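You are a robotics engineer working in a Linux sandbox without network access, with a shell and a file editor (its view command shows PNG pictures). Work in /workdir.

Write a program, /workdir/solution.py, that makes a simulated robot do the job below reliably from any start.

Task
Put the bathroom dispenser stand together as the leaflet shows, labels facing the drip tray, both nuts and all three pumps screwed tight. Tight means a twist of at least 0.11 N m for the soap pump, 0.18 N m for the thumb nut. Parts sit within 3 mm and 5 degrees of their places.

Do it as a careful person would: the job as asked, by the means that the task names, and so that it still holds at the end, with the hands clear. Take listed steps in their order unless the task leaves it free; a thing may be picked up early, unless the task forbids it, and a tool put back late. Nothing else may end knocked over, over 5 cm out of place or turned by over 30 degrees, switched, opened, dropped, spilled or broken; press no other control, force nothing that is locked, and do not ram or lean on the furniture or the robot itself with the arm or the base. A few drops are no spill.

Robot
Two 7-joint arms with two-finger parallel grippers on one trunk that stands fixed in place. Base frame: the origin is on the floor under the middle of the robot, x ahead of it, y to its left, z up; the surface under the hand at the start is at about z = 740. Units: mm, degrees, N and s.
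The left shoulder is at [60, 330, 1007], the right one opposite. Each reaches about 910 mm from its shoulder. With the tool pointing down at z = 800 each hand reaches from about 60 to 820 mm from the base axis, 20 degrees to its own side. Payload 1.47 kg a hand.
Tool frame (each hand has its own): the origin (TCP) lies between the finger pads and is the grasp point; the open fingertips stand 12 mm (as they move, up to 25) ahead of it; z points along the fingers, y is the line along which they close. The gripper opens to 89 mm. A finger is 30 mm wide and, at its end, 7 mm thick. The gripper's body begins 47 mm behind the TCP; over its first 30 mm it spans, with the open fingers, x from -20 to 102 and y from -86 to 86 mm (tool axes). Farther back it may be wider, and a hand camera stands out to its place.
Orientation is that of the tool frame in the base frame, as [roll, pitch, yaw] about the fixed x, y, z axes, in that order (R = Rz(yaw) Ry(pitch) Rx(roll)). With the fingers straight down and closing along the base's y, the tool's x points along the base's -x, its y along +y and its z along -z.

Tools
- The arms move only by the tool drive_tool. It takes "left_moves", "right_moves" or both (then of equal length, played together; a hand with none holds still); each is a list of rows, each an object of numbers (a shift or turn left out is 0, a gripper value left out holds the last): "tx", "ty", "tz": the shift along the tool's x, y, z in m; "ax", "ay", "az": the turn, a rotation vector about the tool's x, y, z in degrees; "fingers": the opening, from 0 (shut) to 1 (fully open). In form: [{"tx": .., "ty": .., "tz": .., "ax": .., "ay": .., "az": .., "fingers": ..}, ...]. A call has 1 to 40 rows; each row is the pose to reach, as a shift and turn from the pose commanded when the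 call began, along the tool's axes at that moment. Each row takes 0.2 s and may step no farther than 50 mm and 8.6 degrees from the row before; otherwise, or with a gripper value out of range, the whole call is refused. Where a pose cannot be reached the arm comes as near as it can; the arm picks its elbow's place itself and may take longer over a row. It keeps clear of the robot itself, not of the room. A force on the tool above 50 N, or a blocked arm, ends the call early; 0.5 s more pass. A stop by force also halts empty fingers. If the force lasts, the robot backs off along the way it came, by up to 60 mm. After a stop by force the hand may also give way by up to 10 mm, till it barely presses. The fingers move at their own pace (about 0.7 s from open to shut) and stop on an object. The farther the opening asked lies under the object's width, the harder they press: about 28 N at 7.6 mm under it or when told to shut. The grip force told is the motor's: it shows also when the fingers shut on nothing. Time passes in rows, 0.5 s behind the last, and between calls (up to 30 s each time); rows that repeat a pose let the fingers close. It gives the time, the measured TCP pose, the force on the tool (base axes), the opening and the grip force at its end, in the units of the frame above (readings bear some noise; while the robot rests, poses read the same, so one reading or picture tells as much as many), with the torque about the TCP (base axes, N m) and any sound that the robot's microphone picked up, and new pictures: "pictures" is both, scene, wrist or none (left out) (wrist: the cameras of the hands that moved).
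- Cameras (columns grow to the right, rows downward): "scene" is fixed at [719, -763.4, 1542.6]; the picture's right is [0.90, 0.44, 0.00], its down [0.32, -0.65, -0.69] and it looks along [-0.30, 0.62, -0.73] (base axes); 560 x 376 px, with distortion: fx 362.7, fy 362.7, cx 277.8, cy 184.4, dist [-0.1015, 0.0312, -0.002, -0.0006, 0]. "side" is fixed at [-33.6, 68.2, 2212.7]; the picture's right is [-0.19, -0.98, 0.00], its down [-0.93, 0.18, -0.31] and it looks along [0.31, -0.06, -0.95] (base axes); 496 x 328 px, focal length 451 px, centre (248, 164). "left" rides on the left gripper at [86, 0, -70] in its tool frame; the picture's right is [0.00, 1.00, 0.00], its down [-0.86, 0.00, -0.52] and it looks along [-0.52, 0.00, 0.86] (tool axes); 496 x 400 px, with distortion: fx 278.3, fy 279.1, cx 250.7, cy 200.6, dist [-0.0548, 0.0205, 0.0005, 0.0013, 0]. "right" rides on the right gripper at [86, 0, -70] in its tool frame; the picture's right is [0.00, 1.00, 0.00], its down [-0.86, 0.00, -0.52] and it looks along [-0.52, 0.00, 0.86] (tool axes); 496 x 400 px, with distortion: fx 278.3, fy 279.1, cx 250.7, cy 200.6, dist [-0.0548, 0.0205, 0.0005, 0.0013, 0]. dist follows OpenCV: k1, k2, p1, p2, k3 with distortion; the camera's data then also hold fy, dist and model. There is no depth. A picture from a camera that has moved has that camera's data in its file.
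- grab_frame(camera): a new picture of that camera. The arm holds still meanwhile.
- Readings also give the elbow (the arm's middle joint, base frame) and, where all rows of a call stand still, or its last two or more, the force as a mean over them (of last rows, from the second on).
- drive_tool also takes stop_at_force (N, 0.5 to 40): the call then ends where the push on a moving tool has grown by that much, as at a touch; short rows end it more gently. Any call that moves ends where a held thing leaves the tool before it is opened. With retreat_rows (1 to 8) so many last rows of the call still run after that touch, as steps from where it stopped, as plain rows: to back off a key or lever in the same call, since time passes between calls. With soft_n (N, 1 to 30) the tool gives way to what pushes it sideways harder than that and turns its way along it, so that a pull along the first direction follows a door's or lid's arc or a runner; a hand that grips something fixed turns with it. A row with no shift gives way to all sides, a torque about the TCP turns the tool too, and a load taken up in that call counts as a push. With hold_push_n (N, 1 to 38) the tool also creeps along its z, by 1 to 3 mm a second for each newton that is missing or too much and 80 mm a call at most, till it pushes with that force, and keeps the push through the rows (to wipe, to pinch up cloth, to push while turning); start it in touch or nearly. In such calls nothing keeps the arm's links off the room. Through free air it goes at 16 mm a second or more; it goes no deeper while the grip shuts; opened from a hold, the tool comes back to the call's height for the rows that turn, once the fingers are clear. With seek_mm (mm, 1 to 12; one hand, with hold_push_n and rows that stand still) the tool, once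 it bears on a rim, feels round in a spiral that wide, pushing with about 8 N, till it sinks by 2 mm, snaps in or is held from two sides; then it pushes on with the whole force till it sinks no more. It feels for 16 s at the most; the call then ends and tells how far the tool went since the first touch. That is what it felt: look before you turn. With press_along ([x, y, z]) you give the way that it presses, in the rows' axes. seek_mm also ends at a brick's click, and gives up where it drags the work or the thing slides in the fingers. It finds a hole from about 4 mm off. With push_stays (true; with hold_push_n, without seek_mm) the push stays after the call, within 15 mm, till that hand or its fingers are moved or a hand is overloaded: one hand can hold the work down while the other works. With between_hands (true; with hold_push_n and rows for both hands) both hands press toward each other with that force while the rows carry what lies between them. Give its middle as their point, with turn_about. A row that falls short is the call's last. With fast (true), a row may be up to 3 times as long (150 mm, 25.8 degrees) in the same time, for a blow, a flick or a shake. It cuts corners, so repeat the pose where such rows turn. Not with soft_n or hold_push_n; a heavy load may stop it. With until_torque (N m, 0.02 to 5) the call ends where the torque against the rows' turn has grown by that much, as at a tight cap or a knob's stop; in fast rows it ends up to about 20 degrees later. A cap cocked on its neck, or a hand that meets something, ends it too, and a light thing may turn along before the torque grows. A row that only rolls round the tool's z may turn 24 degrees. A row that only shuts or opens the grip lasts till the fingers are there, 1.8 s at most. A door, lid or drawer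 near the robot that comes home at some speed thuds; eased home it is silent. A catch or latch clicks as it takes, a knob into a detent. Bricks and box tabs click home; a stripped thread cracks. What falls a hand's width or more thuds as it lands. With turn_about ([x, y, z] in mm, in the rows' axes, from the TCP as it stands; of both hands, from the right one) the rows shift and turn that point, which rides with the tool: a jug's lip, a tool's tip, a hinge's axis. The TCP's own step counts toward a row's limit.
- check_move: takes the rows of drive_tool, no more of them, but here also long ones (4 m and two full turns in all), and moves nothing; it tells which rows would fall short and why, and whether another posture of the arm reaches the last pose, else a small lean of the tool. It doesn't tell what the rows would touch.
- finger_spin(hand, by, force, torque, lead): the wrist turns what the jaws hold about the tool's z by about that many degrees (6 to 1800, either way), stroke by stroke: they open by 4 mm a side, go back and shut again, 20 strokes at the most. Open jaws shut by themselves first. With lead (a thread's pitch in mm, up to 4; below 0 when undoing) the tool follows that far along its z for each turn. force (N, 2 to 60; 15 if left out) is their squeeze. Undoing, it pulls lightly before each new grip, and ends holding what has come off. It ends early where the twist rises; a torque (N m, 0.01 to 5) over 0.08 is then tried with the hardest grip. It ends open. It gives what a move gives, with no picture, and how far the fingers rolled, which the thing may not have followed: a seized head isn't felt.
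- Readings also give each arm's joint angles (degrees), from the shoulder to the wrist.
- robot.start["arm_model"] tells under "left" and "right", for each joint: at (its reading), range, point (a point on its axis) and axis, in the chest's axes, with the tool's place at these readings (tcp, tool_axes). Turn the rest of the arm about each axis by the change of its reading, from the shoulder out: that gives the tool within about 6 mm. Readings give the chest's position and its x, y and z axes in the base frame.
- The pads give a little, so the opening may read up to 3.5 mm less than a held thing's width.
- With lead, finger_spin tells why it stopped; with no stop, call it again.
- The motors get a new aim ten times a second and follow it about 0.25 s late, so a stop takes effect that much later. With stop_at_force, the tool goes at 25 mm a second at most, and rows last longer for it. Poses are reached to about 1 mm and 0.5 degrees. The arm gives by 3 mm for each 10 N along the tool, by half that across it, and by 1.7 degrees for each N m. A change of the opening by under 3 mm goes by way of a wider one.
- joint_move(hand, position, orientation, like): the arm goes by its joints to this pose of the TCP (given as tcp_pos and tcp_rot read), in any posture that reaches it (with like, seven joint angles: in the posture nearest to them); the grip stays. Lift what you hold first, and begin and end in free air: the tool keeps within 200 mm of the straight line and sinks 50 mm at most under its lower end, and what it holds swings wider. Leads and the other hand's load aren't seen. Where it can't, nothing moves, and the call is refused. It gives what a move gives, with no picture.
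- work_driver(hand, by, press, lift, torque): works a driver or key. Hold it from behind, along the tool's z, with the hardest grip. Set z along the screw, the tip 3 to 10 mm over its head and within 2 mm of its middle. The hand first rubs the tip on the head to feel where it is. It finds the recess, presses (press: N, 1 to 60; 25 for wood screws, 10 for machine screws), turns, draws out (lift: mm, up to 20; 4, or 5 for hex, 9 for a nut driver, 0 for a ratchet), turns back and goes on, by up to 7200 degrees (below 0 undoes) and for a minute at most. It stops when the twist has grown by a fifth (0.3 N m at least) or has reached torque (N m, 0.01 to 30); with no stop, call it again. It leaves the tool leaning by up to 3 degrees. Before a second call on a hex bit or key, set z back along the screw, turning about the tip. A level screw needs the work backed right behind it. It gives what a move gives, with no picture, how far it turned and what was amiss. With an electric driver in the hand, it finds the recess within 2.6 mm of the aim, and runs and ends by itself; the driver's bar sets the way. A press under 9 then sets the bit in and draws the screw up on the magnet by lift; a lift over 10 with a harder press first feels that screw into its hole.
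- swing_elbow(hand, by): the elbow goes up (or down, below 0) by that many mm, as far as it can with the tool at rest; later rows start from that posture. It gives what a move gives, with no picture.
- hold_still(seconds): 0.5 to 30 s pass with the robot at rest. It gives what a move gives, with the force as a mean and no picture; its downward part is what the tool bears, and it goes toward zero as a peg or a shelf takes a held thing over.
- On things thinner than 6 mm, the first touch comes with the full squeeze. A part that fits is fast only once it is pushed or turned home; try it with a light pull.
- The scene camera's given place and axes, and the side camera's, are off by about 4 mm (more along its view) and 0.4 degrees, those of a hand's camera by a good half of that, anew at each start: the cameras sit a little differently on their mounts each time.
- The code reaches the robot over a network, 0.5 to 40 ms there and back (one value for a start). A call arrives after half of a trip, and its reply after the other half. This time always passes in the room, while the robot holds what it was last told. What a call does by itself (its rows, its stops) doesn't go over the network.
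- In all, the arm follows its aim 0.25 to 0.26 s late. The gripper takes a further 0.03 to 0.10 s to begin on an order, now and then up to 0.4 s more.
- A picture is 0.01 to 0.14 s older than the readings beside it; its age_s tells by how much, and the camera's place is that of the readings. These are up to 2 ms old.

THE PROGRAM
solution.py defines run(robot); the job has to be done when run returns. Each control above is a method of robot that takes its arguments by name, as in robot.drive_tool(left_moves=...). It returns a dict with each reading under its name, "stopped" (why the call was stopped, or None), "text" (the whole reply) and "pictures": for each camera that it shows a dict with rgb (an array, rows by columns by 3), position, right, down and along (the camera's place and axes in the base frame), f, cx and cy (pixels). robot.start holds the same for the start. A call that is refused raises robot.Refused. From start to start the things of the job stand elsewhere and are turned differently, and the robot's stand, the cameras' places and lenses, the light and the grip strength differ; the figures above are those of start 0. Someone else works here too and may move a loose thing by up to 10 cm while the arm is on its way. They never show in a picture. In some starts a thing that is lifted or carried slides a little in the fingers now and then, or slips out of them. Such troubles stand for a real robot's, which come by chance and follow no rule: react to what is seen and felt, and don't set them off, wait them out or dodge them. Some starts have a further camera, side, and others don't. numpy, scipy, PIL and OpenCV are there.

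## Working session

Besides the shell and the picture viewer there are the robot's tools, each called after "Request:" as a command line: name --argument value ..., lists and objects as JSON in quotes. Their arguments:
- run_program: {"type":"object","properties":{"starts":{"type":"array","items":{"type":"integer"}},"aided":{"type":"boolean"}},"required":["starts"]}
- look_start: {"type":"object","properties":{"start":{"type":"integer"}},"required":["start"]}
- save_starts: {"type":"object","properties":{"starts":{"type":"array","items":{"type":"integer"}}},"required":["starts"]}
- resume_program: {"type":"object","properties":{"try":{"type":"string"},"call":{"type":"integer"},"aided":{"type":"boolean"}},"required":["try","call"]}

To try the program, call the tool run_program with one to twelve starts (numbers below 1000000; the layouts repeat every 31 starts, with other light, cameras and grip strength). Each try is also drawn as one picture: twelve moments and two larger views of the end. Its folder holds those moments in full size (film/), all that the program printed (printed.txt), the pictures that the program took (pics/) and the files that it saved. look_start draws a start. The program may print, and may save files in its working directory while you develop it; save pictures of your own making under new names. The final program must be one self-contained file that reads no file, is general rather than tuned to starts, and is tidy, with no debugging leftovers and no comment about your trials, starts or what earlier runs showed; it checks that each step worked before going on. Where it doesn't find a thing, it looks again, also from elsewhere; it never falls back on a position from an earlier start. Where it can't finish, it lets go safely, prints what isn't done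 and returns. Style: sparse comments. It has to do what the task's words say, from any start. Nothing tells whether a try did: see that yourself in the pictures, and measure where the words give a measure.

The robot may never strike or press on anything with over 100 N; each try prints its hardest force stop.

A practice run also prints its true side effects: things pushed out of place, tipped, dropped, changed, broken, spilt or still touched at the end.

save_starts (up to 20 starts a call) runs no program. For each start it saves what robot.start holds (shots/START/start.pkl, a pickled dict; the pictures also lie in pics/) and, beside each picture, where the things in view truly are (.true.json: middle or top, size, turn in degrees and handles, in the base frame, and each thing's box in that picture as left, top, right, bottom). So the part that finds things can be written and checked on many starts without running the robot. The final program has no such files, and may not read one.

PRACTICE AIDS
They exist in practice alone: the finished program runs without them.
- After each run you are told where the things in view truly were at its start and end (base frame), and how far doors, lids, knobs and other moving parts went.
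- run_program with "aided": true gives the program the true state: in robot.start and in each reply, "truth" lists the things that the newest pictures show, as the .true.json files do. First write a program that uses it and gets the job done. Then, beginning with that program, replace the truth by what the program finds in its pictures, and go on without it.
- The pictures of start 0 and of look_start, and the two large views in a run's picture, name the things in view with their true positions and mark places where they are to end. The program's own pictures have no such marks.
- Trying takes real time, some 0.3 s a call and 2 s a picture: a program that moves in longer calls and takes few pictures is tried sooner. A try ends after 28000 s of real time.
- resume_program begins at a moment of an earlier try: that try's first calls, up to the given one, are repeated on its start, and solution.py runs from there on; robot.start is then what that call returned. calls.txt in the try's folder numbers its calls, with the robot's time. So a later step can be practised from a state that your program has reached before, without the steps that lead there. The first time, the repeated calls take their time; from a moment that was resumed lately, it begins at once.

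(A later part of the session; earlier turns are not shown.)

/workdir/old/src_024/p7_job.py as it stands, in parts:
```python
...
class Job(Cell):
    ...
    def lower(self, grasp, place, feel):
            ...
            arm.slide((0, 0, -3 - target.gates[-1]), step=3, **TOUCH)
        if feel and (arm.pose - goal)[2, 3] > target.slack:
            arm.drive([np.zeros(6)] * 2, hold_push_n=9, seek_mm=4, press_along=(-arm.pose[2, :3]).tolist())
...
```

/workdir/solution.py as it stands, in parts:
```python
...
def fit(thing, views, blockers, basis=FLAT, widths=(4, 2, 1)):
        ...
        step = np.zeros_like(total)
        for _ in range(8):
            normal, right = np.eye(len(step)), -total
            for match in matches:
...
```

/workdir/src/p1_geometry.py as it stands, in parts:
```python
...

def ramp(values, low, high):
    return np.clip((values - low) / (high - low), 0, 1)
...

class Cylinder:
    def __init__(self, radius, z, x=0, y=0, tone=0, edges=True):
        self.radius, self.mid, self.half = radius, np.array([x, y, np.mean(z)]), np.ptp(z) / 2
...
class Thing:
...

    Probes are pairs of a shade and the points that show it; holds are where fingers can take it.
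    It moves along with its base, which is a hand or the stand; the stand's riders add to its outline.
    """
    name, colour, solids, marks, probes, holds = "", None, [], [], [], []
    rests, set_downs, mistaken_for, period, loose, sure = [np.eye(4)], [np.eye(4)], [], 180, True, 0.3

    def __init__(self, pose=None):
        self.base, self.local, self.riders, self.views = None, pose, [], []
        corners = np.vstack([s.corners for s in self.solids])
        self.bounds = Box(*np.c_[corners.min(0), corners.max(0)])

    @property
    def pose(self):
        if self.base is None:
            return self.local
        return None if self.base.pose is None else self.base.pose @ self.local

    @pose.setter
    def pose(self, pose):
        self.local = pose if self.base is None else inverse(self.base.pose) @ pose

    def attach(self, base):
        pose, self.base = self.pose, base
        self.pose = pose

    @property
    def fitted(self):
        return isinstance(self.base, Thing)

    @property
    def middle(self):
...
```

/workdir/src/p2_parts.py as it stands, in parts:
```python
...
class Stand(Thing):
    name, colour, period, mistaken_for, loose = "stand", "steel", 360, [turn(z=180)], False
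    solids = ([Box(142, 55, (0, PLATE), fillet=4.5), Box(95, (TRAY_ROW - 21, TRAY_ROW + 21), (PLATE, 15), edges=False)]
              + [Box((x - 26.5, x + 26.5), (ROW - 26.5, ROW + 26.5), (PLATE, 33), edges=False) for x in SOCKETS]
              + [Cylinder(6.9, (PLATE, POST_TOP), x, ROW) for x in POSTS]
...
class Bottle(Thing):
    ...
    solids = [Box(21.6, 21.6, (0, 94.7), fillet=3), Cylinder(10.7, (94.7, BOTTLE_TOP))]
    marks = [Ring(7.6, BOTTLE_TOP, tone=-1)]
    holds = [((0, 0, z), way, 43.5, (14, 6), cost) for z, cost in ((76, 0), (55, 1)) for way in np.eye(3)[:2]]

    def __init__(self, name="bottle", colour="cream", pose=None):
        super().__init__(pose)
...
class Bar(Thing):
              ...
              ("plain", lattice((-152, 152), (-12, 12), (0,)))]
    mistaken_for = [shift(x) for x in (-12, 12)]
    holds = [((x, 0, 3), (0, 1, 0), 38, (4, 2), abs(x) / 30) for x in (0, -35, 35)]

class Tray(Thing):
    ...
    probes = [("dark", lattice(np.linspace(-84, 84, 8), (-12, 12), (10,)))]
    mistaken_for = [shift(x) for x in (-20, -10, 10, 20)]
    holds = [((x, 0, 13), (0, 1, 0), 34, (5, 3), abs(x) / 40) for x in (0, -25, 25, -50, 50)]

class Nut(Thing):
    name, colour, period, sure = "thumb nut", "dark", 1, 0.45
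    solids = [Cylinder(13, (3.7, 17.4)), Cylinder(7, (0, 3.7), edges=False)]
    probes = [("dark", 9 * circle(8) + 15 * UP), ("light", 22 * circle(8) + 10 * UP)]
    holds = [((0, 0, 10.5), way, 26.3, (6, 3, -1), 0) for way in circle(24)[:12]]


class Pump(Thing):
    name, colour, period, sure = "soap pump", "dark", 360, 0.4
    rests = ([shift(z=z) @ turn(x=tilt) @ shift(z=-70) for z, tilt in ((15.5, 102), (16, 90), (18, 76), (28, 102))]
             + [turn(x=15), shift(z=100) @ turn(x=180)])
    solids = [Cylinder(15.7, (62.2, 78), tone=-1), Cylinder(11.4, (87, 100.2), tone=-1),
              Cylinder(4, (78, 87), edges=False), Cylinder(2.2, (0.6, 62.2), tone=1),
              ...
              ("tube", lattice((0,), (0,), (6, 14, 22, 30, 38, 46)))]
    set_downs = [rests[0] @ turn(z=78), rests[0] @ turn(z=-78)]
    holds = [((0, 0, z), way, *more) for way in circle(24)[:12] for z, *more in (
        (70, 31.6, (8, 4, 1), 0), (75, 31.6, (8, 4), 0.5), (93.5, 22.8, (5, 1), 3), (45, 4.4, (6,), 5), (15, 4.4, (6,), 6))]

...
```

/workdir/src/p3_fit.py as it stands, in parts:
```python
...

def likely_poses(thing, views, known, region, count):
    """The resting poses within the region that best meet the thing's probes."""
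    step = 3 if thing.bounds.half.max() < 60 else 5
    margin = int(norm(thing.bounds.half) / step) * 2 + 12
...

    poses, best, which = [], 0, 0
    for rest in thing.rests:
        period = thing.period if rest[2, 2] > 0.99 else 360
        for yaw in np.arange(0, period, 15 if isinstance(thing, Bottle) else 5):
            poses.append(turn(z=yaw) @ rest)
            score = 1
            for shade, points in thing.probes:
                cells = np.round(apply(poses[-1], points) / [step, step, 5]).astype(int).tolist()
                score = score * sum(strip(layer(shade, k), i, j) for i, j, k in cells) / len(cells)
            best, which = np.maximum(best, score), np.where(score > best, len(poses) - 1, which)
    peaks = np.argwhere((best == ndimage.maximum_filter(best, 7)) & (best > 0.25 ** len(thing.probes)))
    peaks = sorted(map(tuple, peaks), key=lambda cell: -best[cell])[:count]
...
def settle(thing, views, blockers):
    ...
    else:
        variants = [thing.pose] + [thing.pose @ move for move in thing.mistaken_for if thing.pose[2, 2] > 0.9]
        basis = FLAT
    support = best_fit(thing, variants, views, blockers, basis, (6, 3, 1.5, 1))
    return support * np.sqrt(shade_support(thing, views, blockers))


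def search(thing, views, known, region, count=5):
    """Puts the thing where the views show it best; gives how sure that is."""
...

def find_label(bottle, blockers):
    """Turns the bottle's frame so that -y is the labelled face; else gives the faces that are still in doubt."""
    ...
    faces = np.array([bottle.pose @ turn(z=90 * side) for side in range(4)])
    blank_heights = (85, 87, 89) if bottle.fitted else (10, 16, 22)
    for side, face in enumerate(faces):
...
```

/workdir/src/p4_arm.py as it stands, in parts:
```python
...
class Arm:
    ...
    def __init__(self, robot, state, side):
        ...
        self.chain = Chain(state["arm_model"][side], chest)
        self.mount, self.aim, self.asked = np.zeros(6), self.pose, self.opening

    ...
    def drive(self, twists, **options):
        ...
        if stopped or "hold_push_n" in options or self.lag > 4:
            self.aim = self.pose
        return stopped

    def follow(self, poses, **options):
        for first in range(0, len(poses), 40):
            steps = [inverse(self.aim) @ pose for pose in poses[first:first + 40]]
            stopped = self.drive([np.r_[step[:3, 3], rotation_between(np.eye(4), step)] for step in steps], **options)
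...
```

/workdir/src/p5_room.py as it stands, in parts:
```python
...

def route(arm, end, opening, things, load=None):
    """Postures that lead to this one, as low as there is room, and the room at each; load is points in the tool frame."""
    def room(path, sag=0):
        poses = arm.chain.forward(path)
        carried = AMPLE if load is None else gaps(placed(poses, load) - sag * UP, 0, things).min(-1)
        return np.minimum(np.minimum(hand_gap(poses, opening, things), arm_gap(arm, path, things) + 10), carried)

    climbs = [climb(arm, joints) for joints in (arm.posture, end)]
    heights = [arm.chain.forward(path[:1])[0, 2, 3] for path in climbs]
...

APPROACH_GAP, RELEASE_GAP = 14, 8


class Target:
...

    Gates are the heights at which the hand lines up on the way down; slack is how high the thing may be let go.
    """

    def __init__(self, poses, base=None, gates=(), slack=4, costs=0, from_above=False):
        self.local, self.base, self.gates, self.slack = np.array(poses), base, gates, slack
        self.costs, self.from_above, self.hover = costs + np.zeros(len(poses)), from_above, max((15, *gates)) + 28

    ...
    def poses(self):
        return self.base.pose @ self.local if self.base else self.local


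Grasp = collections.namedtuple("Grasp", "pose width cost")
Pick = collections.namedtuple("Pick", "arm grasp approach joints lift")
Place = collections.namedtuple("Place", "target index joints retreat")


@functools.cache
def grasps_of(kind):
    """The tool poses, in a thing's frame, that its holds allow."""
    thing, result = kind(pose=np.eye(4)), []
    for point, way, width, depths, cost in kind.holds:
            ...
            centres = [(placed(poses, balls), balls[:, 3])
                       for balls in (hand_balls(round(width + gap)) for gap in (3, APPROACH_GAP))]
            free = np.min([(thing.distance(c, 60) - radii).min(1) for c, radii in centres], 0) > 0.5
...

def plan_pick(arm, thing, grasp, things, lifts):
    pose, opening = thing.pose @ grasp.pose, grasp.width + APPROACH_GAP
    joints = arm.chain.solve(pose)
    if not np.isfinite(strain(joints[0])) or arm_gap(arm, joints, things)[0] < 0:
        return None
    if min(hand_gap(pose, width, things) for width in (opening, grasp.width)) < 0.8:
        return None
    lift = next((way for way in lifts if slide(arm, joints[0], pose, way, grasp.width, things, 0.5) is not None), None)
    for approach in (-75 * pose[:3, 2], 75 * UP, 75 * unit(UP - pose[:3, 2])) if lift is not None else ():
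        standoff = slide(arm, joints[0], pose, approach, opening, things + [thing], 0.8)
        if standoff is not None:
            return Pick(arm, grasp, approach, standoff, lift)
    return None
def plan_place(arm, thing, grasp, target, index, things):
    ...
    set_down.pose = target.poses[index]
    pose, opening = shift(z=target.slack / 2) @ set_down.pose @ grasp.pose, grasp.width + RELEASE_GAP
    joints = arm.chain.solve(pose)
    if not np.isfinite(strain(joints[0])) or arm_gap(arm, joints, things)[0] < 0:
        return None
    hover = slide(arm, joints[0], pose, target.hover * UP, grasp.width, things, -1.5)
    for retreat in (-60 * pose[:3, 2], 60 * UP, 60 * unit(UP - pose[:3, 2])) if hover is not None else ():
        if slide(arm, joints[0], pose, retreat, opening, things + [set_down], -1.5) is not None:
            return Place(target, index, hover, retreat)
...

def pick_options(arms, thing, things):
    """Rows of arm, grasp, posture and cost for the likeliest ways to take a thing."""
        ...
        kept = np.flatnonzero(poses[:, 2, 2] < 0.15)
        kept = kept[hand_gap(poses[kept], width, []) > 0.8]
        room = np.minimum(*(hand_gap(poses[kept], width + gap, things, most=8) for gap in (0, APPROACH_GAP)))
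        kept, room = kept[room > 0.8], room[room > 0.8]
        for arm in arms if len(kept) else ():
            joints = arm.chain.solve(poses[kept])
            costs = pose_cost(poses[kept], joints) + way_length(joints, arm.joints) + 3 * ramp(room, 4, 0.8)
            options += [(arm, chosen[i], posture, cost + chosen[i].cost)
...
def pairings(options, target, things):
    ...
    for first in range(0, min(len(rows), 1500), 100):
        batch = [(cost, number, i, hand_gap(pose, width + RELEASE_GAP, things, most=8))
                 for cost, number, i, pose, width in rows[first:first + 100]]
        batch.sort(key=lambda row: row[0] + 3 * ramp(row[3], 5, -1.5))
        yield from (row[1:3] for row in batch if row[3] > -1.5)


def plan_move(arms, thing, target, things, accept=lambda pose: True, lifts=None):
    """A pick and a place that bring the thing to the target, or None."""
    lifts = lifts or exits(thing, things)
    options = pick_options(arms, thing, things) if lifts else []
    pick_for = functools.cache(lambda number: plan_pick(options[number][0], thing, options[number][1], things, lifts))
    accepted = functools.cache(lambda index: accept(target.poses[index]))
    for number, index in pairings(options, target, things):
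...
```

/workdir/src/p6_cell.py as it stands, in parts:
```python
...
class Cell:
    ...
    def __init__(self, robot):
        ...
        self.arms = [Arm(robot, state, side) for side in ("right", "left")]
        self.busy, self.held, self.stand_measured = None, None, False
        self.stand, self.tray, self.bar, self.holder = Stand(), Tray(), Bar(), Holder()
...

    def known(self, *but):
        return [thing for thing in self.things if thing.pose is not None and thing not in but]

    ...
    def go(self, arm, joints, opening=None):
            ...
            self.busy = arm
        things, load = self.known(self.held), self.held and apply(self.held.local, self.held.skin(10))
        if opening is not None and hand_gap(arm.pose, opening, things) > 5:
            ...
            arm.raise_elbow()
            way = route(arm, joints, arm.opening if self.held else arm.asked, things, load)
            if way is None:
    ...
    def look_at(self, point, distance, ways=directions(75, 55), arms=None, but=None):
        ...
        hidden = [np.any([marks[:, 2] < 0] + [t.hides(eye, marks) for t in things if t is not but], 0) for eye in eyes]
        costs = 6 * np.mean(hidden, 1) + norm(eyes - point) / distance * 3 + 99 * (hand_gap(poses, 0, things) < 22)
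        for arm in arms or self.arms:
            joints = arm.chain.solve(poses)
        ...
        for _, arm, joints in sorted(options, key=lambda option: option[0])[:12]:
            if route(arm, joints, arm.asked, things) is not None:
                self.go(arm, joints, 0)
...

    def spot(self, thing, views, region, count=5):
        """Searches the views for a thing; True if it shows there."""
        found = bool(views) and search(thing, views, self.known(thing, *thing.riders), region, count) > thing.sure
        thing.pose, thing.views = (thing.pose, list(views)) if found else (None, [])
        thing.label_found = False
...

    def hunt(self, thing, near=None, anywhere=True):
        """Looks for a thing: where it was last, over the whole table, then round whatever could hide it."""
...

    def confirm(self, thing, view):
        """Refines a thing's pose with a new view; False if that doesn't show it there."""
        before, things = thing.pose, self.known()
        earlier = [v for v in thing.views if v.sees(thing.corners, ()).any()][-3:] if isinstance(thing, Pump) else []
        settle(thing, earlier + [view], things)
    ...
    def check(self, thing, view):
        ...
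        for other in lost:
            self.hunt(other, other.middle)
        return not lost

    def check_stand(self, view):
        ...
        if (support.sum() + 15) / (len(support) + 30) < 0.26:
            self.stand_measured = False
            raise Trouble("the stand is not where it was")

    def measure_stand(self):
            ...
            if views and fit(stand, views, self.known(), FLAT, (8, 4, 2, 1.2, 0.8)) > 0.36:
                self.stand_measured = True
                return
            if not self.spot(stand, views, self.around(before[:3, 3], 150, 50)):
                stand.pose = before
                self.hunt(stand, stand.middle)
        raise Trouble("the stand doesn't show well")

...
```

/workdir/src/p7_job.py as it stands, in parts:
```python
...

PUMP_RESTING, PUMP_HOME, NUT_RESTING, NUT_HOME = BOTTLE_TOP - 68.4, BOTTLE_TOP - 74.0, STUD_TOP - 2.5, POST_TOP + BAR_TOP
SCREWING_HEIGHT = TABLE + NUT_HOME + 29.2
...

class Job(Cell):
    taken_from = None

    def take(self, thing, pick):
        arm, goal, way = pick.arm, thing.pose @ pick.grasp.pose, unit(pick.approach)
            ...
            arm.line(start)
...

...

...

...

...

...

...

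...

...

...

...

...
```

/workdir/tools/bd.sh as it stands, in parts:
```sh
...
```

```bash
cd /workdir && python3 - <<'E'
import re
def sub(f,a,b,n=1):
    s=open(f).read(); assert s.count(a)>=1,(f,a); assert n!=1 or s.count(a)==1,(f,a,s.count(a)); open(f,'w').write(s.replace(a,b))
f='src/p1_geometry.py'
sub(f,'''class Cylinder:
''','''class Socket(Box):
    """A box that is open from top to bottom."""

    def distance(self, points):
        to_wall = np.min(self.half[:2] - 3 - np.abs(points - self.mid)[..., :2], -1)
        return np.maximum(super().distance(points), to_wall)


class Cylinder:
''')
sub(f,'''    Probes are pairs of a shade and the points that show it; holds are where fingers can take it.
''','''    Probes are pairs of a shade and the points that show it; holds are where fingers can take it.
    Fallen on other things, it may lie at one of its pitches, and rolled in one of its ways.
''')
sub(f,'''180, True, 0.3

    def __init__(self, pose=None):
        self.base, self.local, self.riders, self.views = None, pose, [], []
        corners = np.vstack([s.corners for s in self.solids])
        self.bounds = Box(*np.c_[corners.min(0), corners.max(0)])
''','''180, True, 0.3
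    pitches, rolled, highest, spine = (), [], 0, None

    def __init__(self, pose=None):
        self.base, self.local, self.riders, self.views, self.lost_at = None, pose, [], [], None
        corners = np.vstack([s.corners for s in self.solids])
        self.bounds = Box(*np.c_[corners.min(0), corners.max(0)])
        self.spine = self.bounds.corners if self.spine is None else self.spine
''')
sub(f,'''    @property
    def middle(self):
''','''    @property
    def flat(self):
        """Whether it stands the right way up, on the table or on its rest."""
        return any(np.allclose(self.pose[2], (*UP, TABLE + rest[2, 3]), 0, 1e-4) for rest in self.rests)

    def tumbles(self, highest):
        """Ways in which it may lie, up to this far above the table."""
        for pitch in self.pitches:
            tilted = turn(y=pitch) @ shift(*-self.bounds.mid)
            lowest = apply(tilted, self.skin(10))[:, 2].min()
            yield from (shift(z=height - lowest) @ tilted for height in range(0, highest + 1, 6))

    def lose(self, where=None):
        self.lost_at = self.middle if where is None else where
        self.pose, self.views = None, []

    @property
    def middle(self):
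''')
sub(f,'''def ramp(values, low, high):''','''def turn_about(point, **angles):
    return shift(*point) @ turn(**angles) @ shift(*-np.array(point))


def ramp(values, low, high):''')
f='src/p2_parts.py'
sub(f,"Box(95, (TRAY_ROW - 21, TRAY_ROW + 21), (PLATE, 15), edges=False)]","Socket(95, (TRAY_ROW - 21, TRAY_ROW + 21), (PLATE, 15), edges=False)]")
sub(f,"[Box((x - 26.5, x + 26.5), (ROW","[Socket((x - 26.5, x + 26.5), (ROW")
sub(f,'''    marks = [Ring(7.6, BOTTLE_TOP, tone=-1)]
''','''    marks = [Ring(7.6, BOTTLE_TOP, tone=-1)]
    pitches, highest = range(0, 121, 12), 42
    rolled = [turn_about((0, 0, 51), y=flip) @ turn(z=roll) for flip in (0, 180) for roll in (0, 30, -30)][1:]
''')
sub(f,'''    mistaken_for = [shift(x) for x in (-12, 12)]
''','''    mistaken_for, pitches, highest = [shift(x) for x in (-12, 12)], range(0, 33, 4), 132
    rolled = mistaken_for + [turn_about((0, 0, 3), x=roll) for roll in (-45, -20, 20, 45, 90)]
''')
sub(f,'''    mistaken_for = [shift(x) for x in (-20, -10, 10, 20)]
''','''    mistaken_for, pitches, highest = [shift(x) for x in (-20, -10, 10, 20)], range(0, 43, 6), 84
    rolled = mistaken_for[1:3] + [turn_about((0, 0, 8), x=roll) for roll in (-50, -25, 25, 50, 90)]
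''')
sub(f,'''    holds = [((0, 0, 10.5), way, 26.3, (6, 3, -1), 0) for way in circle(24)[:12]]
''','''    holds = [((0, 0, 10.5), way, 26.3, (6, 3, -1), 0) for way in circle(24)[:12]]
    pitches, highest, rolled, spine = (0, 30, 60, 90), 132, [turn_about((0, 0, 10.5), x=180)], np.outer((0, 17), UP)

    @property
    def set_downs(self):
        """Upside down, it is righted by way of its side."""
        return [shift(z=13) @ turn(x=90)] if self.pose[2, 2] < -0.6 else self.rests
''')
sub(f,'''    set_downs = [rests[0] @ turn(z=78), rests[0] @ turn(z=-78)]
''','''    set_downs = [rests[0] @ turn(z=78), rests[0] @ turn(z=-78)]
    pitches, highest, spine = range(0, 181, 12), 132, np.outer((62, 100), UP)
''')
f='src/p3_fit.py'
sub(f,'''def likely_poses(thing, views, known, region, count):
    """The resting poses within the region that best meet the thing's probes."""
''','''def likely_poses(thing, rests, views, known, region, count):
    """Where in the region, in which of these rests and how turned the thing best meets its probes."""
''')
sub(f,'''    poses, best, which = [], 0, 0
    for rest in thing.rests:
        period = thing.period if rest[2, 2] > 0.99 else 360
        for yaw in np.arange(0, period, 15 if isinstance(thing, Bottle) else 5):
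            poses.append(turn(z=yaw) @ rest)
            score = 1
            for shade, points in thing.probes:
                cells = np.round(apply(poses[-1], points) / [step, step, 5]).astype(int).tolist()
                score = score * sum(strip(layer(shade, k), i, j) for i, j, k in cells) / len(cells)
            best, which = np.maximum(best, score), np.where(score > best, len(poses) - 1, which)
''','''    poses, best = [], np.zeros_like(strip(grid, 0, 0)[..., 0], np.float32)
    which = np.zeros(best.shape, int)
    for rest in rests:
        period = thing.period if rest[2, 2] > 0.999 else 360
        for yaw in np.arange(0, period, thing.yaw_step):
            poses.append(turn(z=yaw) @ rest)
            score = 1
            for shade, points in thing.probes:
                cells = np.round(apply(poses[-1], points) / [step, step, 5]).astype(int).tolist()
                score = score * sum(strip(layer(shade, k), i, j) for i, j, k in cells) / len(cells)
            which[score > best], best = len(poses) - 1, np.maximum(best, score)
''')
sub(f,'''    else:
        variants = [thing.pose] + [thing.pose @ move for move in thing.mistaken_for if thing.pose[2, 2] > 0.9]
        basis = FLAT
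''','''    else:
        moves, basis = (thing.mistaken_for, FLAT) if thing.flat else (thing.rolled, TUMBLED)
        variants = [thing.pose] + [thing.pose @ move for move in moves]
''')
s=open(f).read()
a=s.index('def search(');b=s.index('def find_label')
s=s[:a]+'''def unsteadiness(thing, known):
    """From 0 to 1, as the thing would float, or be sunk in the table or in another thing."""
    skin = apply(thing.pose, thing.skin(6))
    solid = [other for other in known if not (isinstance(other, Bottle) and isinstance(thing, (Bar, Pump)))]
    return ramp(max(gaps(skin, 0, known).min(), -gaps(skin, 0, solid).min()), 1.5, 6)


def search(thing, views, known, region, count=5, highest=None):
    """Puts the thing where the views show it best, if need be fallen on others up to a height; gives how sure that is."""
    results, poses = [(0, None)], likely_poses(thing, thing.rests, views, known, region, count)
    if highest is not None and thing.pitches:
        poses += likely_poses(thing, thing.tumbles(highest), views, known, region, count)
    for pose in poses:
        thing.pose = pose
        showing = [view for view in views if view.sees(thing.corners, ()).any()]
        if showing:
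            score = settle(thing, showing, known + thing.riders)
            core = apply(thing.pose, [solid.mid for solid in thing.solids[:2]])
            if highest:
                results.append((score * (1 - 0.4 * unsteadiness(thing, known)) + 0.03 * thing.flat, thing.pose))
            elif all(other.distance(core).min() > -1 for other in known):
                results.append((score, thing.pose))
    score, thing.pose = max(results, key=lambda result: result[0])
    return score


'''+s[b:]
open(f,'w').write(s)
sub(f,"(85, 87, 89) if bottle.fitted else (10, 16, 22)","(10, 16, 22) if bottle.flat else (85, 87, 89)")
sub('src/p1_geometry.py',"pitches, rolled, highest, spine = (), [], 0, None","pitches, rolled, highest, spine, yaw_step = (), [], 0, None, 5")
sub('src/p2_parts.py',"    pitches, highest = range(0, 121, 12), 42\n","    pitches, highest, yaw_step = range(0, 121, 12), 42, 15\n")
sub('src/p2_parts.py',"    pitches, highest, spine = range(0, 181, 12), 132, np.outer((62, 100), UP)\n","    pitches, highest, spine, yaw_step = range(0, 181, 12), 132, np.outer((62, 100), UP), 7.5\n")
sub('src/p2_parts.py','''    name, colour, period, sure = "thumb nut", "dark", 1, 0.45''','''    name, colour, period, sure, yaw_step = "thumb nut", "dark", 1, 0.45, 30''')

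f='src/p4_arm.py'
sub(f,"self.mount, self.aim, self.asked = np.zeros(6), self.pose, self.opening","self.mount, self.aim, self.asked, self.held = np.zeros(6), self.pose, self.opening, None")
sub(f,'''            self.aim = self.pose
        return stopped

    def follow''','''            self.aim = self.pose
        if self.held and self.empty:
            raise Trouble(f"the {self.held.name} slipped out")
        return stopped

    def follow''')
sub(f,'''    @property
    def wound(self):''','''    @property
    def empty(self):
        return self.opening < 2

    @property
    def wound(self):''')

f='src/p5_room.py'
sub(f,'''def route(arm, end, opening, things, load=None):
    """Postures that lead to this one, as low as there is room, and the room at each; load is points in the tool frame."""
    def room(path, sag=0):
        poses = arm.chain.forward(path)
        carried = AMPLE if load is None else gaps(placed(poses, load) - sag * UP, 0, things).min(-1)
        return np.minimum(np.minimum(hand_gap(poses, opening, things), arm_gap(arm, path, things) + 10), carried)

''','''def route(arm, end, things, floor):
    """Postures that lead to this one, as low as there is room, and the room at each."""
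    def room(path, sag=0):
        poses = arm.chain.forward(path)
        carried = AMPLE if load is None else gaps(placed(poses, load) - sag * UP, 0, things).min(-1)
        hand = hand_gap(poses, arm.opening if arm.held else arm.asked, things, table=floor)
        return np.minimum(np.minimum(hand, arm_gap(arm, path, things) + 10), carried)

    load = arm.held and apply(arm.held.local, arm.held.skin(10))
''')
sub(f,'''APPROACH_GAP, RELEASE_GAP = 14, 8
''','''Margins = collections.namedtuple("Margins", "gap room")
ROOMY, NARROW, RELEASE = Margins(14, 0.8), Margins(7, -1.5), Margins(8, -1.5)
''')
sub(f,'''    Gates are the heights at which the hand lines up on the way down; slack is how high the thing may be let go.
    """

    def __init__(self, poses, base=None, gates=(), slack=4, costs=0, from_above=False):
        self.local, self.base, self.gates, self.slack = np.array(poses), base, gates, slack
''','''    Gates are the heights at which the hand lines up on the way down; slack is how high the thing may be let go,
    sink how far it goes down when it is screwed on.
    """

    def __init__(self, poses, base=None, gates=(), slack=4, sink=0, costs=0, from_above=False):
        self.local, self.base, self.gates, self.slack, self.sink = np.array(poses), base, gates, slack, sink
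''')
sub(f,'''        return self.base.pose @ self.local if self.base else self.local

''','''        return self.base.pose @ self.local if self.base else self.local

    def seat_of(self, thing):
        """The pose at which the thing is already, if any."""
        if thing.pose is not None:
            pose = min(self.poses, key=lambda pose: norm(rotation_between(pose, thing.pose)))
            off = apply(thing.pose, thing.spine) - apply(pose, thing.spine)
            if norm(off[:, :2]).max() < 4.5 and -2 - self.sink < off[:, 2].min() and off[:, 2].max() < 2:
                return pose
        return None

''')
sub(f,'"arm grasp approach joints lift")','"arm grasp approach joints lift margins")')
sub(f,"for gap in (3, APPROACH_GAP))]","for gap in (3, ROOMY.gap))]")
sub(f,'''def plan_pick(arm, thing, grasp, things, lifts):
    pose, opening = thing.pose @ grasp.pose, grasp.width + APPROACH_GAP
''','''def plan_pick(arm, thing, grasp, things, lifts, margins):
    pose, opening, room = thing.pose @ grasp.pose, grasp.width + margins.gap, margins.room
''')
sub(f,"for width in (opening, grasp.width)) < 0.8:","for width in (opening, grasp.width)) < room:")
sub(f,"way, grasp.width, things, 0.5) is not None), None)","way, grasp.width, things, room - 0.3) is not None), None)")
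sub(f,"things + [thing], 0.8)\n        if standoff is not None:\n            return Pick(arm, grasp, approach, standoff, lift)","things + [thing], room)\n        if standoff is not None:\n            return Pick(arm, grasp, approach, standoff, lift, margins)")
sub(f,"grasp.width + RELEASE_GAP\n","grasp.width + RELEASE.gap\n")
sub(f,"grasp.width, things, -1.5)\n","grasp.width, things, RELEASE.room)\n")
sub(f,"things + [set_down], -1.5)","things + [set_down], RELEASE.room)")
sub(f,"def pick_options(arms, thing, things):","def pick_options(arms, thing, things, margins):")
sub(f,'''        kept = kept[hand_gap(poses[kept], width, []) > 0.8]
        room = np.minimum(*(hand_gap(poses[kept], width + gap, things, most=8) for gap in (0, APPROACH_GAP)))
        kept, room = kept[room > 0.8], room[room > 0.8]
''','''        kept = kept[hand_gap(poses[kept], width, []) > margins.room]
        room = np.minimum(*(hand_gap(poses[kept], width + gap, things, most=8) for gap in (0, margins.gap)))
        kept, room = kept[room > margins.room], room[room > margins.room]
''')
sub(f,"3 * ramp(room, 4, 0.8)","3 * ramp(room, 4, margins.room)")
sub(f,"width + RELEASE_GAP, things, most=8))","width + RELEASE.gap, things, most=8))")
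sub(f,"ramp(row[3], 5, -1.5))\n        yield from (row[1:3] for row in batch if row[3] > -1.5)","ramp(row[3], 5, RELEASE.room))\n        yield from (row[1:3] for row in batch if row[3] > RELEASE.room)")
sub(f,'''def plan_move(arms, thing, target, things, accept=lambda pose: True, lifts=None):
    """A pick and a place that bring the thing to the target, or None."""
    lifts = lifts or exits(thing, things)
    options = pick_options(arms, thing, things) if lifts else []
    pick_for = functools.cache(lambda number: plan_pick(options[number][0], thing, options[number][1], things, lifts))
''','''def plan_move(arms, thing, target, things, margins=ROOMY, accept=lambda pose: True):
    """A pick and a place that bring the thing to the target, or None."""
    lifts = exits(thing, things) or [45 * UP] * (margins is NARROW)
    options = pick_options(arms, thing, things, margins) if lifts else []
    pick_for = functools.cache(lambda n: plan_pick(options[n][0], thing, options[n][1], things, lifts, margins))
''')

f='src/p6_cell.py'
sub(f,"self.busy, self.held, self.stand_measured = None, None, False","self.busy, self.stand_measured = None, False")
sub(f,'''    def known(self, *but):
''','''    @property
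    def held(self):
        return self.busy and self.busy.held

    @property
    def floor(self):
        """The height that the hands keep above, for the sake of tall things that have not been found."""
        return TABLE + BOTTLE_TOP * any(thing.pose is None for thing in (self.stand, *self.bottles))

    def known(self, *but):
''')
sub(f,"things, load = self.known(self.held), self.held and apply(self.held.local, self.held.skin(10))","things = self.known(arm.held)")
sub(f,"route(arm, joints, arm.opening if self.held else arm.asked, things, load)","route(arm, joints, things, self.floor)")
sub(f,'''        costs = 6 * np.mean(hidden, 1) + norm(eyes - point) / distance * 3 + 99 * (hand_gap(poses, 0, things) < 22)
''','''        cramped = hand_gap(poses, 0, things, table=self.floor) < 22
        costs = 6 * np.mean(hidden, 1) + norm(eyes - point) / distance * 3 + 99 * cramped
''')
sub(f,"route(arm, joints, arm.asked, things) is not None","route(arm, joints, things, self.floor) is not None")
sub(f,'''    def spot(self, thing, views, region, count=5):
        """Searches the views for a thing; True if it shows there."""
        found = bool(views) and search(thing, views, self.known(thing, *thing.riders), region, count) > thing.sure
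''','''    def spot(self, thing, views, region, **scope):
        """Searches the views for a thing; True if it shows there."""
        found = bool(views) and search(thing, views, self.known(thing, *thing.riders), region, **scope) > thing.sure
''')
s=open(f).read()
a=s.index('    def hunt(');b=s.index('    def confirm(')
s=s[:a]+'''    def inspect(self, thing, point, reach):
        """Searches round a point from several sides, and again round the find if that is far from it."""
        for _ in range(2):
            point, thing.pose = np.r_[self.around(point, 0, 60)[:, 0], min(point[2], TABLE + 60)], None
            views = self.look_round(point, 270, 4, (75, 55))
            if not self.spot(thing, views, self.around(point, reach, 110), highest=thing.highest):
                return False
            if norm((thing.middle - point)[:2]) < 110:
                break
            point, reach = thing.middle, 60
        return True

    def hunt(self, thing, anywhere=True):
        """Looks for a thing: where it was last, over the whole table, then round whatever could hide it."""
        if thing.pose is not None:
            thing.lose()
        if thing.lost_at is not None and self.inspect(thing, thing.lost_at, 200):
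            return
        if anywhere and self.spot(thing, self.survey(), WHOLE_TABLE, highest=0) and self.inspect(thing, thing.middle, 60):
            return
        for cover in [self.holder, self.stand, *self.pumps, self.tray, self.bar]:
            if cover.pose is not None and cover is not thing and not cover.fitted:
                spot = np.r_[cover.middle[:2], TABLE + 30]
                views = self.look_round(spot, 260, 4, (60, 45), but=cover)
                region = self.around(spot, 60 + norm(cover.bounds.half), 50)
                if any(self.spot(thing, some, region, count=8, highest=thing.highest if some is views else None)
                       for some in (views, *itertools.combinations(views, 2))):
                    return
        raise Trouble(f"the {thing.name} is nowhere to be seen")

'''+s[b:]
open(f,'w').write(s)
sub(f,"[-3:] if isinstance(thing, Pump) else []","[-4:] if not thing.flat else []")
sub(f,"            self.hunt(other, other.middle)\n","            self.hunt(other)\n")
sub(f,'''                stand.pose = before
                self.hunt(stand, stand.middle)
''','''                stand.lose(before[:3, 3])
''')
E
grep -n "APPROACH_GAP\|RELEASE_GAP" src/p[1-6]*
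```

```text
(no output)
```

```bash
cd /workdir && python3 - <<'E'
def sub(f,a,b,n=1):
    s=open(f).read(); assert s.count(a)>=1,(f,a); assert n!=1 or s.count(a)==1,(f,a,s.count(a)); open(f,'w').write(s.replace(a,b))
def between(f,a,b,new):
    s=open(f).read(); i=s.index(a); j=s.index(b,i); open(f,'w').write(s[:i]+new+s[j:])
f='src/p6_cell.py'
sub(f,"self.busy, self.stand_measured = None, False","self.busy, self.stand_in_doubt = None, False")
sub(f,"            self.stand_measured = False\n","            self.stand_in_doubt = True\n")
sub(f,"                self.stand_measured = True\n","                self.stand_in_doubt = False\n")
sub(f,"        self.stand_measured = True\n","")
sub('src/p1_geometry.py',"self.base, self.local, self.riders, self.views, self.lost_at = None, pose, [], [], None","self.base, self.local, self.riders, self.views, self.lost_at, self.screwed = None, pose, [], [], None, 0")
f='src/p7_job.py'
between(f,"PUMP_RESTING, PUMP_HOME","class Job",'''PUMP_RESTING, NUT_RESTING, SCREWING_HEIGHT = BOTTLE_TOP - 68.4, STUD_TOP - 2.5, TABLE + POST_TOP + 39
TOUCH, STROKE = {"stop_at_force": 6}, 145

# The width in the grip, the opening and lift between strokes, the twists needed and aimed at, and the most turning.
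Thread = collections.namedtuple("Thread", "width opening lift needed aim most")
NUT_THREAD, PUMP_THREAD = Thread(26.3, 38, 0, 0.18, 0.28, 3600), Thread(31.6, 46, 46, 0.11, 0.21, 1500)


''')
between(f,"    def take(","    def in_hand(",'''    def take(self, thing, pick):
        arm, goal, width = pick.arm, thing.pose @ pick.grasp.pose, pick.grasp.width
        start = shift(*pick.approach) @ goal
        if norm((start - arm.aim)[:3, 3]) > 3 or norm(rotation_between(arm.aim, start)) > 2:
            arm.line(start)
        stopped = arm.line(shift(*5 * unit(pick.approach)) @ goal, **TOUCH) or arm.line_up(goal, 1, 1.5, **TOUCH)
        blocked = stopped and norm((arm.pose - goal)[:3, 3]) > 5
        if blocked or abs(arm.grip(0) - width) > 4.5:
            arm.grip(width + pick.margins.gap)
            arm.line(start)
            thing.lose()
            raise Trouble(f"the fingers {'did not get to' if blocked else 'missed'} the {thing.name}")
        arm.held, self.taken_from, thing.views, thing.screwed = thing, thing.pose, [], 0
        thing.attach(arm)
        if arm.slide(pick.lift, stop_at_force=14) or abs(arm.opening - width) > 4.5:
            arm.line(goal, **TOUCH)
            self.let_go(self.taken_from, width + pick.margins.gap, pick.approach)
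            thing.lose()
            raise Trouble(f"the {thing.name} did not come up with the hand")

    def let_go(self, pose, opening, retreat):
        arm = self.busy
        arm.held.attach(None)
        arm.held.pose, arm.held = pose, None
        arm.grip(opening)
        arm.slide(retreat)

''')
sub(f," > target.slack and arm.opening > 2.5:"," > target.slack:")
sub(f,'''            if arm.opening < 2.5 or target.base and abs(arm.opening - grasp.width) > 4.5:
                raise Trouble(f"the {thing.name} slipped")''','''            if target.base and abs(arm.opening - grasp.width) > 4.5:
                raise Trouble(f"the {thing.name} slid in the fingers")''')
sub(f,'''            if self.lower(place, attempt > 0) and arm.opening > 2.5:
                self.let_go(target.poses[place.index], max(grasp.width, arm.opening) + RELEASE_GAP, place.retreat)''','''            if self.lower(place, attempt > 0):
                self.let_go(target.poses[place.index], max(grasp.width, arm.opening) + RELEASE.gap, place.retreat)''')
sub(f,"self.stand_measured = False","self.stand_in_doubt = True",2)
sub(f,"pick.grasp.width + APPROACH_GAP)\n            if seen_from","pick.grasp.width + pick.margins.gap)\n            if seen_from")
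sub(f,'''                things = self.known(thing)
                pick = plan_pick(pick.arm, thing, pick.grasp, things, [pick.lift])
''','''                pick = plan_pick(pick.arm, thing, pick.grasp, self.known(thing), [pick.lift], pick.margins)
''')
between(f,"    def plan_step(","    def set_aside(",'''    def plan_step(self, thing, target, things, keep_clear, margins):
        """A move to the target, or else to a place on the table, if possible one that leads on to the target."""
        def leads_on(pose):
            moved = copy.copy(thing)
            moved.pose = pose
            return next(tries) < 8 and plan_move(self.arms, moved, target, things) is not None

        if isinstance(thing, Bottle) and target and not thing.label_found:
            self.read_label(thing)
            target = target if thing.label_found else None
        move, tries = target and plan_move(self.arms, thing, target, things, margins), itertools.count()
        if move is None:
            spots = self.spots(thing, keep_clear)
            move = target and plan_move(self.arms, thing, spots, things, margins, leads_on)
            move = move or plan_move(self.arms, thing, spots, things, margins)
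        return move

    def bring(self, thing, target=None, keep_clear=(), waiting=()):
        """Brings a thing to the target, or just out of the way; what hinders that is set aside first."""
        def plan(goal, *without):
            return self.plan_step(thing, goal, self.known(thing, *without), keep_clear, margins)

        margins = ROOMY
        for _ in range(8):
            if thing.pose is None:
                self.hunt(thing)
            reached = self.carry(thing, lambda: plan(target))
            if reached:
                if target in (None, reached):
                    return
                margins = ROOMY
                continue
            near = [t for t in self.known(thing, *waiting)
                    if t.loose and not t.fitted and t.distance(thing.corners).min() < 60]
            if near and plan(None, *near):
                skin = apply(thing.pose, thing.skin(10))
                hindrance = min(near, key=lambda t: (plan(None, t) is None, t.distance(skin).min()))
                self.bring(hindrance, None, keep_clear, (*waiting, thing))
            elif margins is ROOMY:
                margins = NARROW
            else:
                break
        thing.lose()
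        raise Trouble(f"the {thing.name} cannot be taken")

''')
between(f,"    def recover(","    def insist(",'''    def recover(self):
        """After a step went wrong: empties the hand, and finds the stand and the parts that are lost."""
        arm, thing = self.busy, self.held
        if thing and arm.empty:
            self.let_go(None, 0, max(0, TABLE + 170 - arm.pose[2, 3]) * UP)
            thing.lose(arm.pose[:3, 3])
        elif thing:
            self.set_aside()
        if self.stand_in_doubt:
            self.measure_stand()
        for part in self.parts:
            if part.pose is None and part.lost_at is not None:
                self.hunt(part)

''')
sub(f,"        for _ in range(6):\n            try:","        for _ in range(8):\n            try:")
sub(f,'''            if self.held:
                self.set_aside()
        with contextlib.suppress(Trouble):
            if self.held:
                self.busy.slide(-300 * UP, **TOUCH)
                self.let_go(self.held.pose, self.busy.opening + APPROACH_GAP, -70 * self.busy.pose[:3, 2] + 30 * UP)
            self.park()
''','''            if self.held and not self.busy.empty:
                self.set_aside()
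        with contextlib.suppress(Trouble):
            if self.held and not self.busy.empty:
                self.busy.slide(-300 * UP, **TOUCH)
        with contextlib.suppress(Trouble):
            if self.held:
                self.let_go(None, self.busy.opening + ROOMY.gap, -70 * self.busy.pose[:3, 2] + 30 * UP)
            self.park()
''')
sub(f,"stand.pose, self.stand_measured = poses[0 if stopped else -1], False","stand.pose, self.stand_in_doubt = poses[0 if stopped else -1], True")
between(f,"    def install(","def run(",'''    def install(self, part, target):
        """Brings a part to its place on the stand, unless it is there, and makes sure of it."""
        bottle = isinstance(part, Bottle)
        if part.fitted:
            self.unfix(part)
        if bottle and part.pose is not None and not part.flat:
            self.read_label(part)
        seat = target.seat_of(part)
        if seat is None:
            self.bring(part, target)
            seat = part.pose
        if not self.sits(part, seat):
            self.stand_in_doubt = True
            part.lose()
            raise Trouble(f"the {part.name} does not sit in its place")
        self.fix(part)
        if bottle:
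            part.label_found = False
            self.read_label(part)
            if angle_between(part.pose[:3, 1], seat[:3, 1]) > 45:
                raise Trouble(f"the label of the {part.name} faces the wrong way")

    def hand_for(self, part):
        """The arm that turns a part from above, its postures over it by wrist angle, and its pose round it unwound."""
        centre = upright(*part.pose[:2, 3], 180, SCREWING_HEIGHT) @ DOWN
        postures = {arm: arm.chain.solve(shift(z=50) @ centre, spare=2)[0] for arm in self.arms}
        arm = min(self.arms, key=lambda arm: strain(postures[arm]) + (arm is not self.busy))
        if np.isnan(postures[arm]).any():
            raise Trouble(f"the {part.name} is out of reach")
        sense = np.sign(arm.chain.axes[6] @ arm.chain.tool[:3, 2])
        return arm, lambda wound: np.r_[postures[arm][:6], sense * wound], centre @ turn(z=-sense * postures[arm][6])

    def grip_on_thread(self, part, thread, goal):
        arm = self.busy
        from_above = (arm.aim - goal)[2, 3] > 10
        blocked = from_above and arm.line(shift(z=4) @ goal, **TOUCH) or arm.line_up(goal, 1, 1.5, **TOUCH)
        if blocked or abs(arm.grip(0) - thread.width) > 4.5:
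            arm.grip(thread.opening)
            arm.slide(60 * UP)
            raise Trouble(f"the fingers did not get round the {part.name}")

    def aim_spout(self, pump):
        """Points the spout at the tray while the pump is still loose; its thread takes whole turns."""
        for _ in range(4):
            views, things = self.look_round(apply(pump.pose, 90 * UP), 190, 2, (75, 55), but=pump), self.known()
            if views:
                best_fit(pump, spout_turns(pump, views, things), views, things, freedom((1, 1, 1), (0, 0, 15)))
            off = signed_angle(pump.pose[:3, 1], self.stand.pose[:3, 1], -UP)
            if abs(off) < 4:
                return
            arm, posture, centre = self.hand_for(pump)
            spout = signed_angle(centre[:3, 0], pump.pose[:3, 1], -UP)
            off, lift = self.variant(pump, off)
            start = min(spout + np.array([-180, 0, 180]), key=lambda at: abs(at + off / 2) + 360 * (abs(at) > STROKE))
            angle = np.clip(start + off, -STROKE, STROKE) - start
            self.go(arm, posture(start), PUMP_THREAD.opening)
            self.grip_on_thread(pump, PUMP_THREAD, centre @ turn(z=start))
            if lift:
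                arm.slide(lift * UP, **TOUCH)
            arm.roll(angle)
            arm.slide(-(lift + 3) * UP, step=4, **TOUCH)
            pump.pose = pump.pose @ turn(z=-angle)
            arm.grip(PUMP_THREAD.opening)
            arm.slide(60 * UP)

    def variant(self, pump, off):
        n = sum(p.fitted for p in self.pumps)
        return [(off, 4), (off % 360 - 360 if abs(off) > 12 else off, 0), (off, 9)][n]

    def tighten(self, arm, thread):
        """Turns on in small steps; True once the twist shows the thread to be tight."""
        twists = []
        while len(twists) < 14 and arm.wound < 168:
            arm.drive([(0, 0, 0, 0, 0, 3.5)] * 3)
            twists.append(arm.reading("torque")[2])
            if norm(arm.reading("ft_force")[:2]) > 9 or abs(arm.opening - thread.width) > 4.5:
                return False
            if len(twists) > 1 and np.mean(twists[-2:]) > thread.aim:
                return True
        return len(twists) > 8 and np.mean(twists[-4:]) > thread.needed + 0.04

    def screw(self, part, thread):
        """Turns a part home from above, stroke by stroke. A spout is kept between the fingers."""
        arm, posture, centre = self.hand_for(part)
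        spout, wound, tight = signed_angle(centre[:3, 0], part.pose[:3, 1], -UP), None, False
        for _ in range(20):
            start = (spout + STROKE) % 180 - STROKE if thread.lift else -STROKE
            goal = centre @ turn(z=start)
            if wound is None:
                self.go(arm, posture(start), thread.opening)
            elif arm.line(shift(z=thread.lift) @ centre @ turn(z=wound)) or arm.roll(start - wound, until_torque=0.3):
                break
            self.grip_on_thread(part, thread, goal)
            tight = arm.roll(STROKE - start, hold_push_n=4, until_torque=0.13) and self.tighten(arm, thread)
            turned = (signed_angle(goal[:3, 0], arm.pose[:3, 0], -UP) + 15) % 360 - 15
            wound, spout, part.pose = start + turned, spout + turned, part.pose @ turn(z=-turned)
            part.screwed += turned
            arm.grip(thread.opening)
            arm.aim = arm.pose
            if tight or part.screwed > thread.most:
                break
        if tight and thread.lift:
            # The bottle has turned along within its play, and is turned back to the middle of it.
            arm.grip(0)
            arm.roll(-3.5)
            arm.grip(thread.opening)
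        arm.slide(60 * UP)
        if not tight:
            raise Trouble(f"the {part.name} did not get tight")

    def fasten(self, parts, target, thread):
        """Puts the handiest of these parts on its thread, unless one is there already, and screws it tight."""
        axis = target.poses[0, :3, 3]
        part = min((p for p in parts if not p.fitted), key=lambda p: np.inf if p.pose is None else norm(p.middle - axis))
        seat = target.seat_of(part)
        if seat is None or part.screwed > thread.most:
            self.bring(part, target)
            if not self.sits(part, part.pose, (1, 1, 3), 10):
                part.lose()
                raise Trouble(f"the {part.name} did not stay on its thread")
        else:
            part.pose = seat
        try:
            if isinstance(part, Pump) and not part.screwed:
                self.aim_spout(part)
            self.screw(part, thread)
            if not self.sits(part, upright(*part.pose[:2, 3], yaw_of(part.pose), axis[2] - target.sink), (1, 1, 3), 15):
                raise Trouble(f"the {part.name} is not all the way down")
        except Trouble:
            self.stand_in_doubt = True
            part.lose()
            raise
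        self.fix(part)

    def steps(self):
        """What is to be done, in the leaflet's order."""
        stand, either_way = self.stand, [np.eye(4), turn(z=180)]
        any_way = np.array([turn(z=yaw) for yaw in range(0, 360, 15)])
        tray_place = Target(shift(0, TRAY_ROW, PLATE) @ either_way, stand, (16, 11), 8)
        yield "finding the parts", self.get_bearings
        yield "bringing the stand within reach", self.draw_stand_near
        yield "drip tray", self.install, self.tray, tray_place
        for bottle, x in zip(self.bottles, SOCKETS):
            yield bottle.name, self.install, bottle, Target([shift(x, ROW, PLATE)], stand, (25, 22), 3)
        yield "lock bar", self.install, self.bar, Target(shift(0, ROW, POST_TOP) @ either_way, stand, (25, 22, 19), 4)
        for number, x in enumerate(POSTS, 1):
            target = Target(shift(x, ROW, NUT_RESTING) @ any_way[::2], stand, (6, 4), 2.5, 9.5, from_above=True)
            yield f"thumb nut {number}", self.fasten, self.nuts, target, NUT_THREAD
        for bottle in self.bottles:
            target = Target(shift(z=PUMP_RESTING) @ any_way, bottle, (73, 10, 7), 3, 5.6)
            yield f"pump of the {bottle.name}", self.fasten, self.pumps, target, PUMP_THREAD
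        yield "last look at the drip tray", self.install, self.tray, tray_place


''')
sub(f,'''        self.stand.riders.append(part)

''','''        self.stand.riders.append(part)

    def unfix(self, part):
        part.attach(None)
        self.stand.riders.remove(part)

''')
f='src/x_debug.py'
sub(f,"measure_stand set_aside'","measure_stand set_aside aim_spout inspect'")
sub(f,"held=j.held and j.things.index(j.held))","held=j.held and j.things.index(j.held),lost=[i for i,t in enumerate(j.things) if t.pose is None],stack=[f.name for f in traceback.extract_stack() if f.name not in ('g','_l','_i')][-6:])")
E
cat > src/x_stress.py <<'E'

# ================================================================ stress: lets things fall
_S={'left':None,'rng':None,'count':collections.Counter()}
_take=Job.take
def _t(self,thing,pick):
    if _S['rng'] is None: _S['rng']=np.random.default_rng(int(abs(self.stand.pose[0,3])*1000)); _S['screw']=_S['rng'].random()<SCREW_NUTS
    _S['left']=None; _take(self,thing,pick); r=_S['rng']
    if _S['count'][id(thing)]<2 and r.random()<DROP[type(thing).__name__]/(1+_S['count'][id(thing)]): _S['left']=r.uniform(0.5,11)
Job.take=_t
_send=Arm.send
def _s(self,twists,**o):
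    if self.held and _S['left'] is not None and self.asked==0 and 'hold_push_n' not in o:
        tw=np.array(twists,float); dur=max(.2*len(tw),norm(tw[-1,:3])/25*('stop_at_force' in o))
        if _S['left']<dur:
            k=int(_S['left']/dur*len(tw)); _S['left']=None; _S['count'][id(self.held)]+=1
            rows=[dict(zip(("tx","ty","tz","ax","ay","az"),(t/np.repeat([1000,1],3)).tolist()),fingers=0 if i<k else (self.opening+9)/OPEN) for i,t in enumerate(tw[:k+4])]
            self.call('drive_tool',**{f'{self.side}_moves':rows},**o); _log('DROP',self.held.name,self.pose[:3,3],f'{k}/{len(tw)}')
            _send(self,[np.zeros(6)]); return 'left'
        _S['left']-=dur+.6
    return _send(self,twists,**o)
Arm.send=_s
_screw=Job.screw
def _sc(self,part,thread):
    if isinstance(part,Nut) and not _S['screw'] or isinstance(part,Pump) and not SCREW_PUMPS: _S['skip']=True; return
    _screw(self,part,thread)
Job.screw=_sc
if not SCREW_PUMPS: Job.aim_spout=lambda *a:None
_sits=Job.sits
def _si(self,*a,**k): return _S.pop('skip',False) or _sits(self,*a,**k)
Job.sits=_si
_ins=Job.insist
def _in(self,step,*a):
    if a and isinstance(a[0],list) and not (a[1].base.fitted or a[1].base is self.stand and self.bar.fitted): return True
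    if not _ins(self,step,*a):
        print('FAILED STEP'); _log('FAILED STEP')
        if not a: return False
        self.finish()
        for p in self.parts:
            p.lost_at=None
    return True
Job.insist=_in
E
cat > tools/bs.sh <<'E'
#!/bin/bash
# bs.sh SCREW_NUTS SCREW_PUMPS tray bottle bar nut pump
cd /workdir; (cat src/p[0-9]*.py src/x_debug.py; echo "SCREW_NUTS,SCREW_PUMPS,DROP=$1,$2,dict(Tray=$3,Bottle=$4,Bar=$5,Nut=$6,Pump=$7)"; cat src/x_stress.py) > solution.py; python3 -m py_compile solution.py
E
chmod +x tools/bs.sh; grep -n "stand_measured\|APPROACH_GAP\|RELEASE_GAP\|NUT_HOME\|PUMP_HOME" src/p*.py; sed -i 's/^spout_turns=lambda \*a:\[\]/spout_turns=lambda *a:[]/' tools/mock.py; sed -i 's/^def search(thing,\*a):/def search(thing,*a,**k):/' tools/mock.py; timeout 550 python3 tools/mock.py 0 13
```

```text
the thumb nut did not get tight
the thumb nut did not get tight
the thumb nut did not get tight
the thumb nut did not get tight
the thumb nut did not get tight
the thumb nut did not get tight
the thumb nut did not get tight
the thumb nut did not get tight
Not done: thumb nut 1, thumb nut 2, pump of the shampoo, pump of the conditioner, pump of the body wash, last look at the drip tray
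0 cpu22 t1658 c773 p124 tray:r0 sham:r0 cond:r0 wash:r0 bar:l0 nut:r0 nut:r0 nut:r0 nut:r0 nut:r0 nut:r0 nut:r0 nut:r0
the thumb nut did not get tight
the thumb nut did not get tight
the thumb nut did not get tight
the thumb nut did not get tight
the thumb nut did not get tight
the thumb nut did not get tight
the thumb nut did not get tight
the thumb nut did not get tight
Not done: thumb nut 1, thumb nut 2, pump of the shampoo, pump of the conditioner, pump of the body wash, last look at the drip tray
13 cpu23 t1656 c768 p119 tray:r0 sham:l0 cond:l0 wash:l15 bar:l0 nut:l0 nut:l0 nut:l0 nut:l0 nut:l0 nut:l0 nut:l0 nut:l0
```

```bash
cd /workdir && sed -i "s/if 'until_torque' in o:/if 'until_torque' in o and 'hold_push_n' in o:/" tools/mock.py && (timeout 550 python3 tools/mock.py 0 3 & timeout 550 python3 tools/mock.py 13 6; wait)
```

```text
0 cpu15 t739 c362 p63 tray:r0 sham:r0 cond:r0 wash:r0 bar:l0 nut:r0 nut:r0 pump:r27>75 pump:r12>90 pump:r12>90
13 cpu17 t769 c383 p71 tray:r0 sham:l0 cond:l0 wash:l15 bar:l0 nut:l0 nut:r30* nut:r0 pump:r22>90 pump:r12*>12 pump:r17>90 pump:r17>90
3 cpu14 t821 c404 p70 tray:r0 sham:l0 cond:l0 wash:l0 bar:l0 nut:l0 nut:r15* nut:r0 pump:l67w4*>67 pump:l42>60 pump:l29>75 pump:r30>60
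6 cpu13 t792 c390 p68 tray:r0 sham:l0 cond:l0 wash:l0 bar:l0 nut:r0 nut:l0 pump:r32>75 pump:r30>60 pump:r21*>21 pump:l27>75/tmp/_lib.py:941: UserWarning: Gimbal lock detected. Setting third angle to zero since it is not possible to uniquely determine all angles.
  reply = getattr(self.robot, name)(**arguments)
/tmp/_lib.py:941: UserWarning: Gimbal lock detected. Setting third angle to zero since it is not possible to uniquely determine all angles.
  reply = getattr(self.robot, name)(**arguments)
```

```bash
cd /workdir && tools/bs.sh 0.3 1 0.8 0.6 0.8 0.8 0.6
```

```text
(no output)
```

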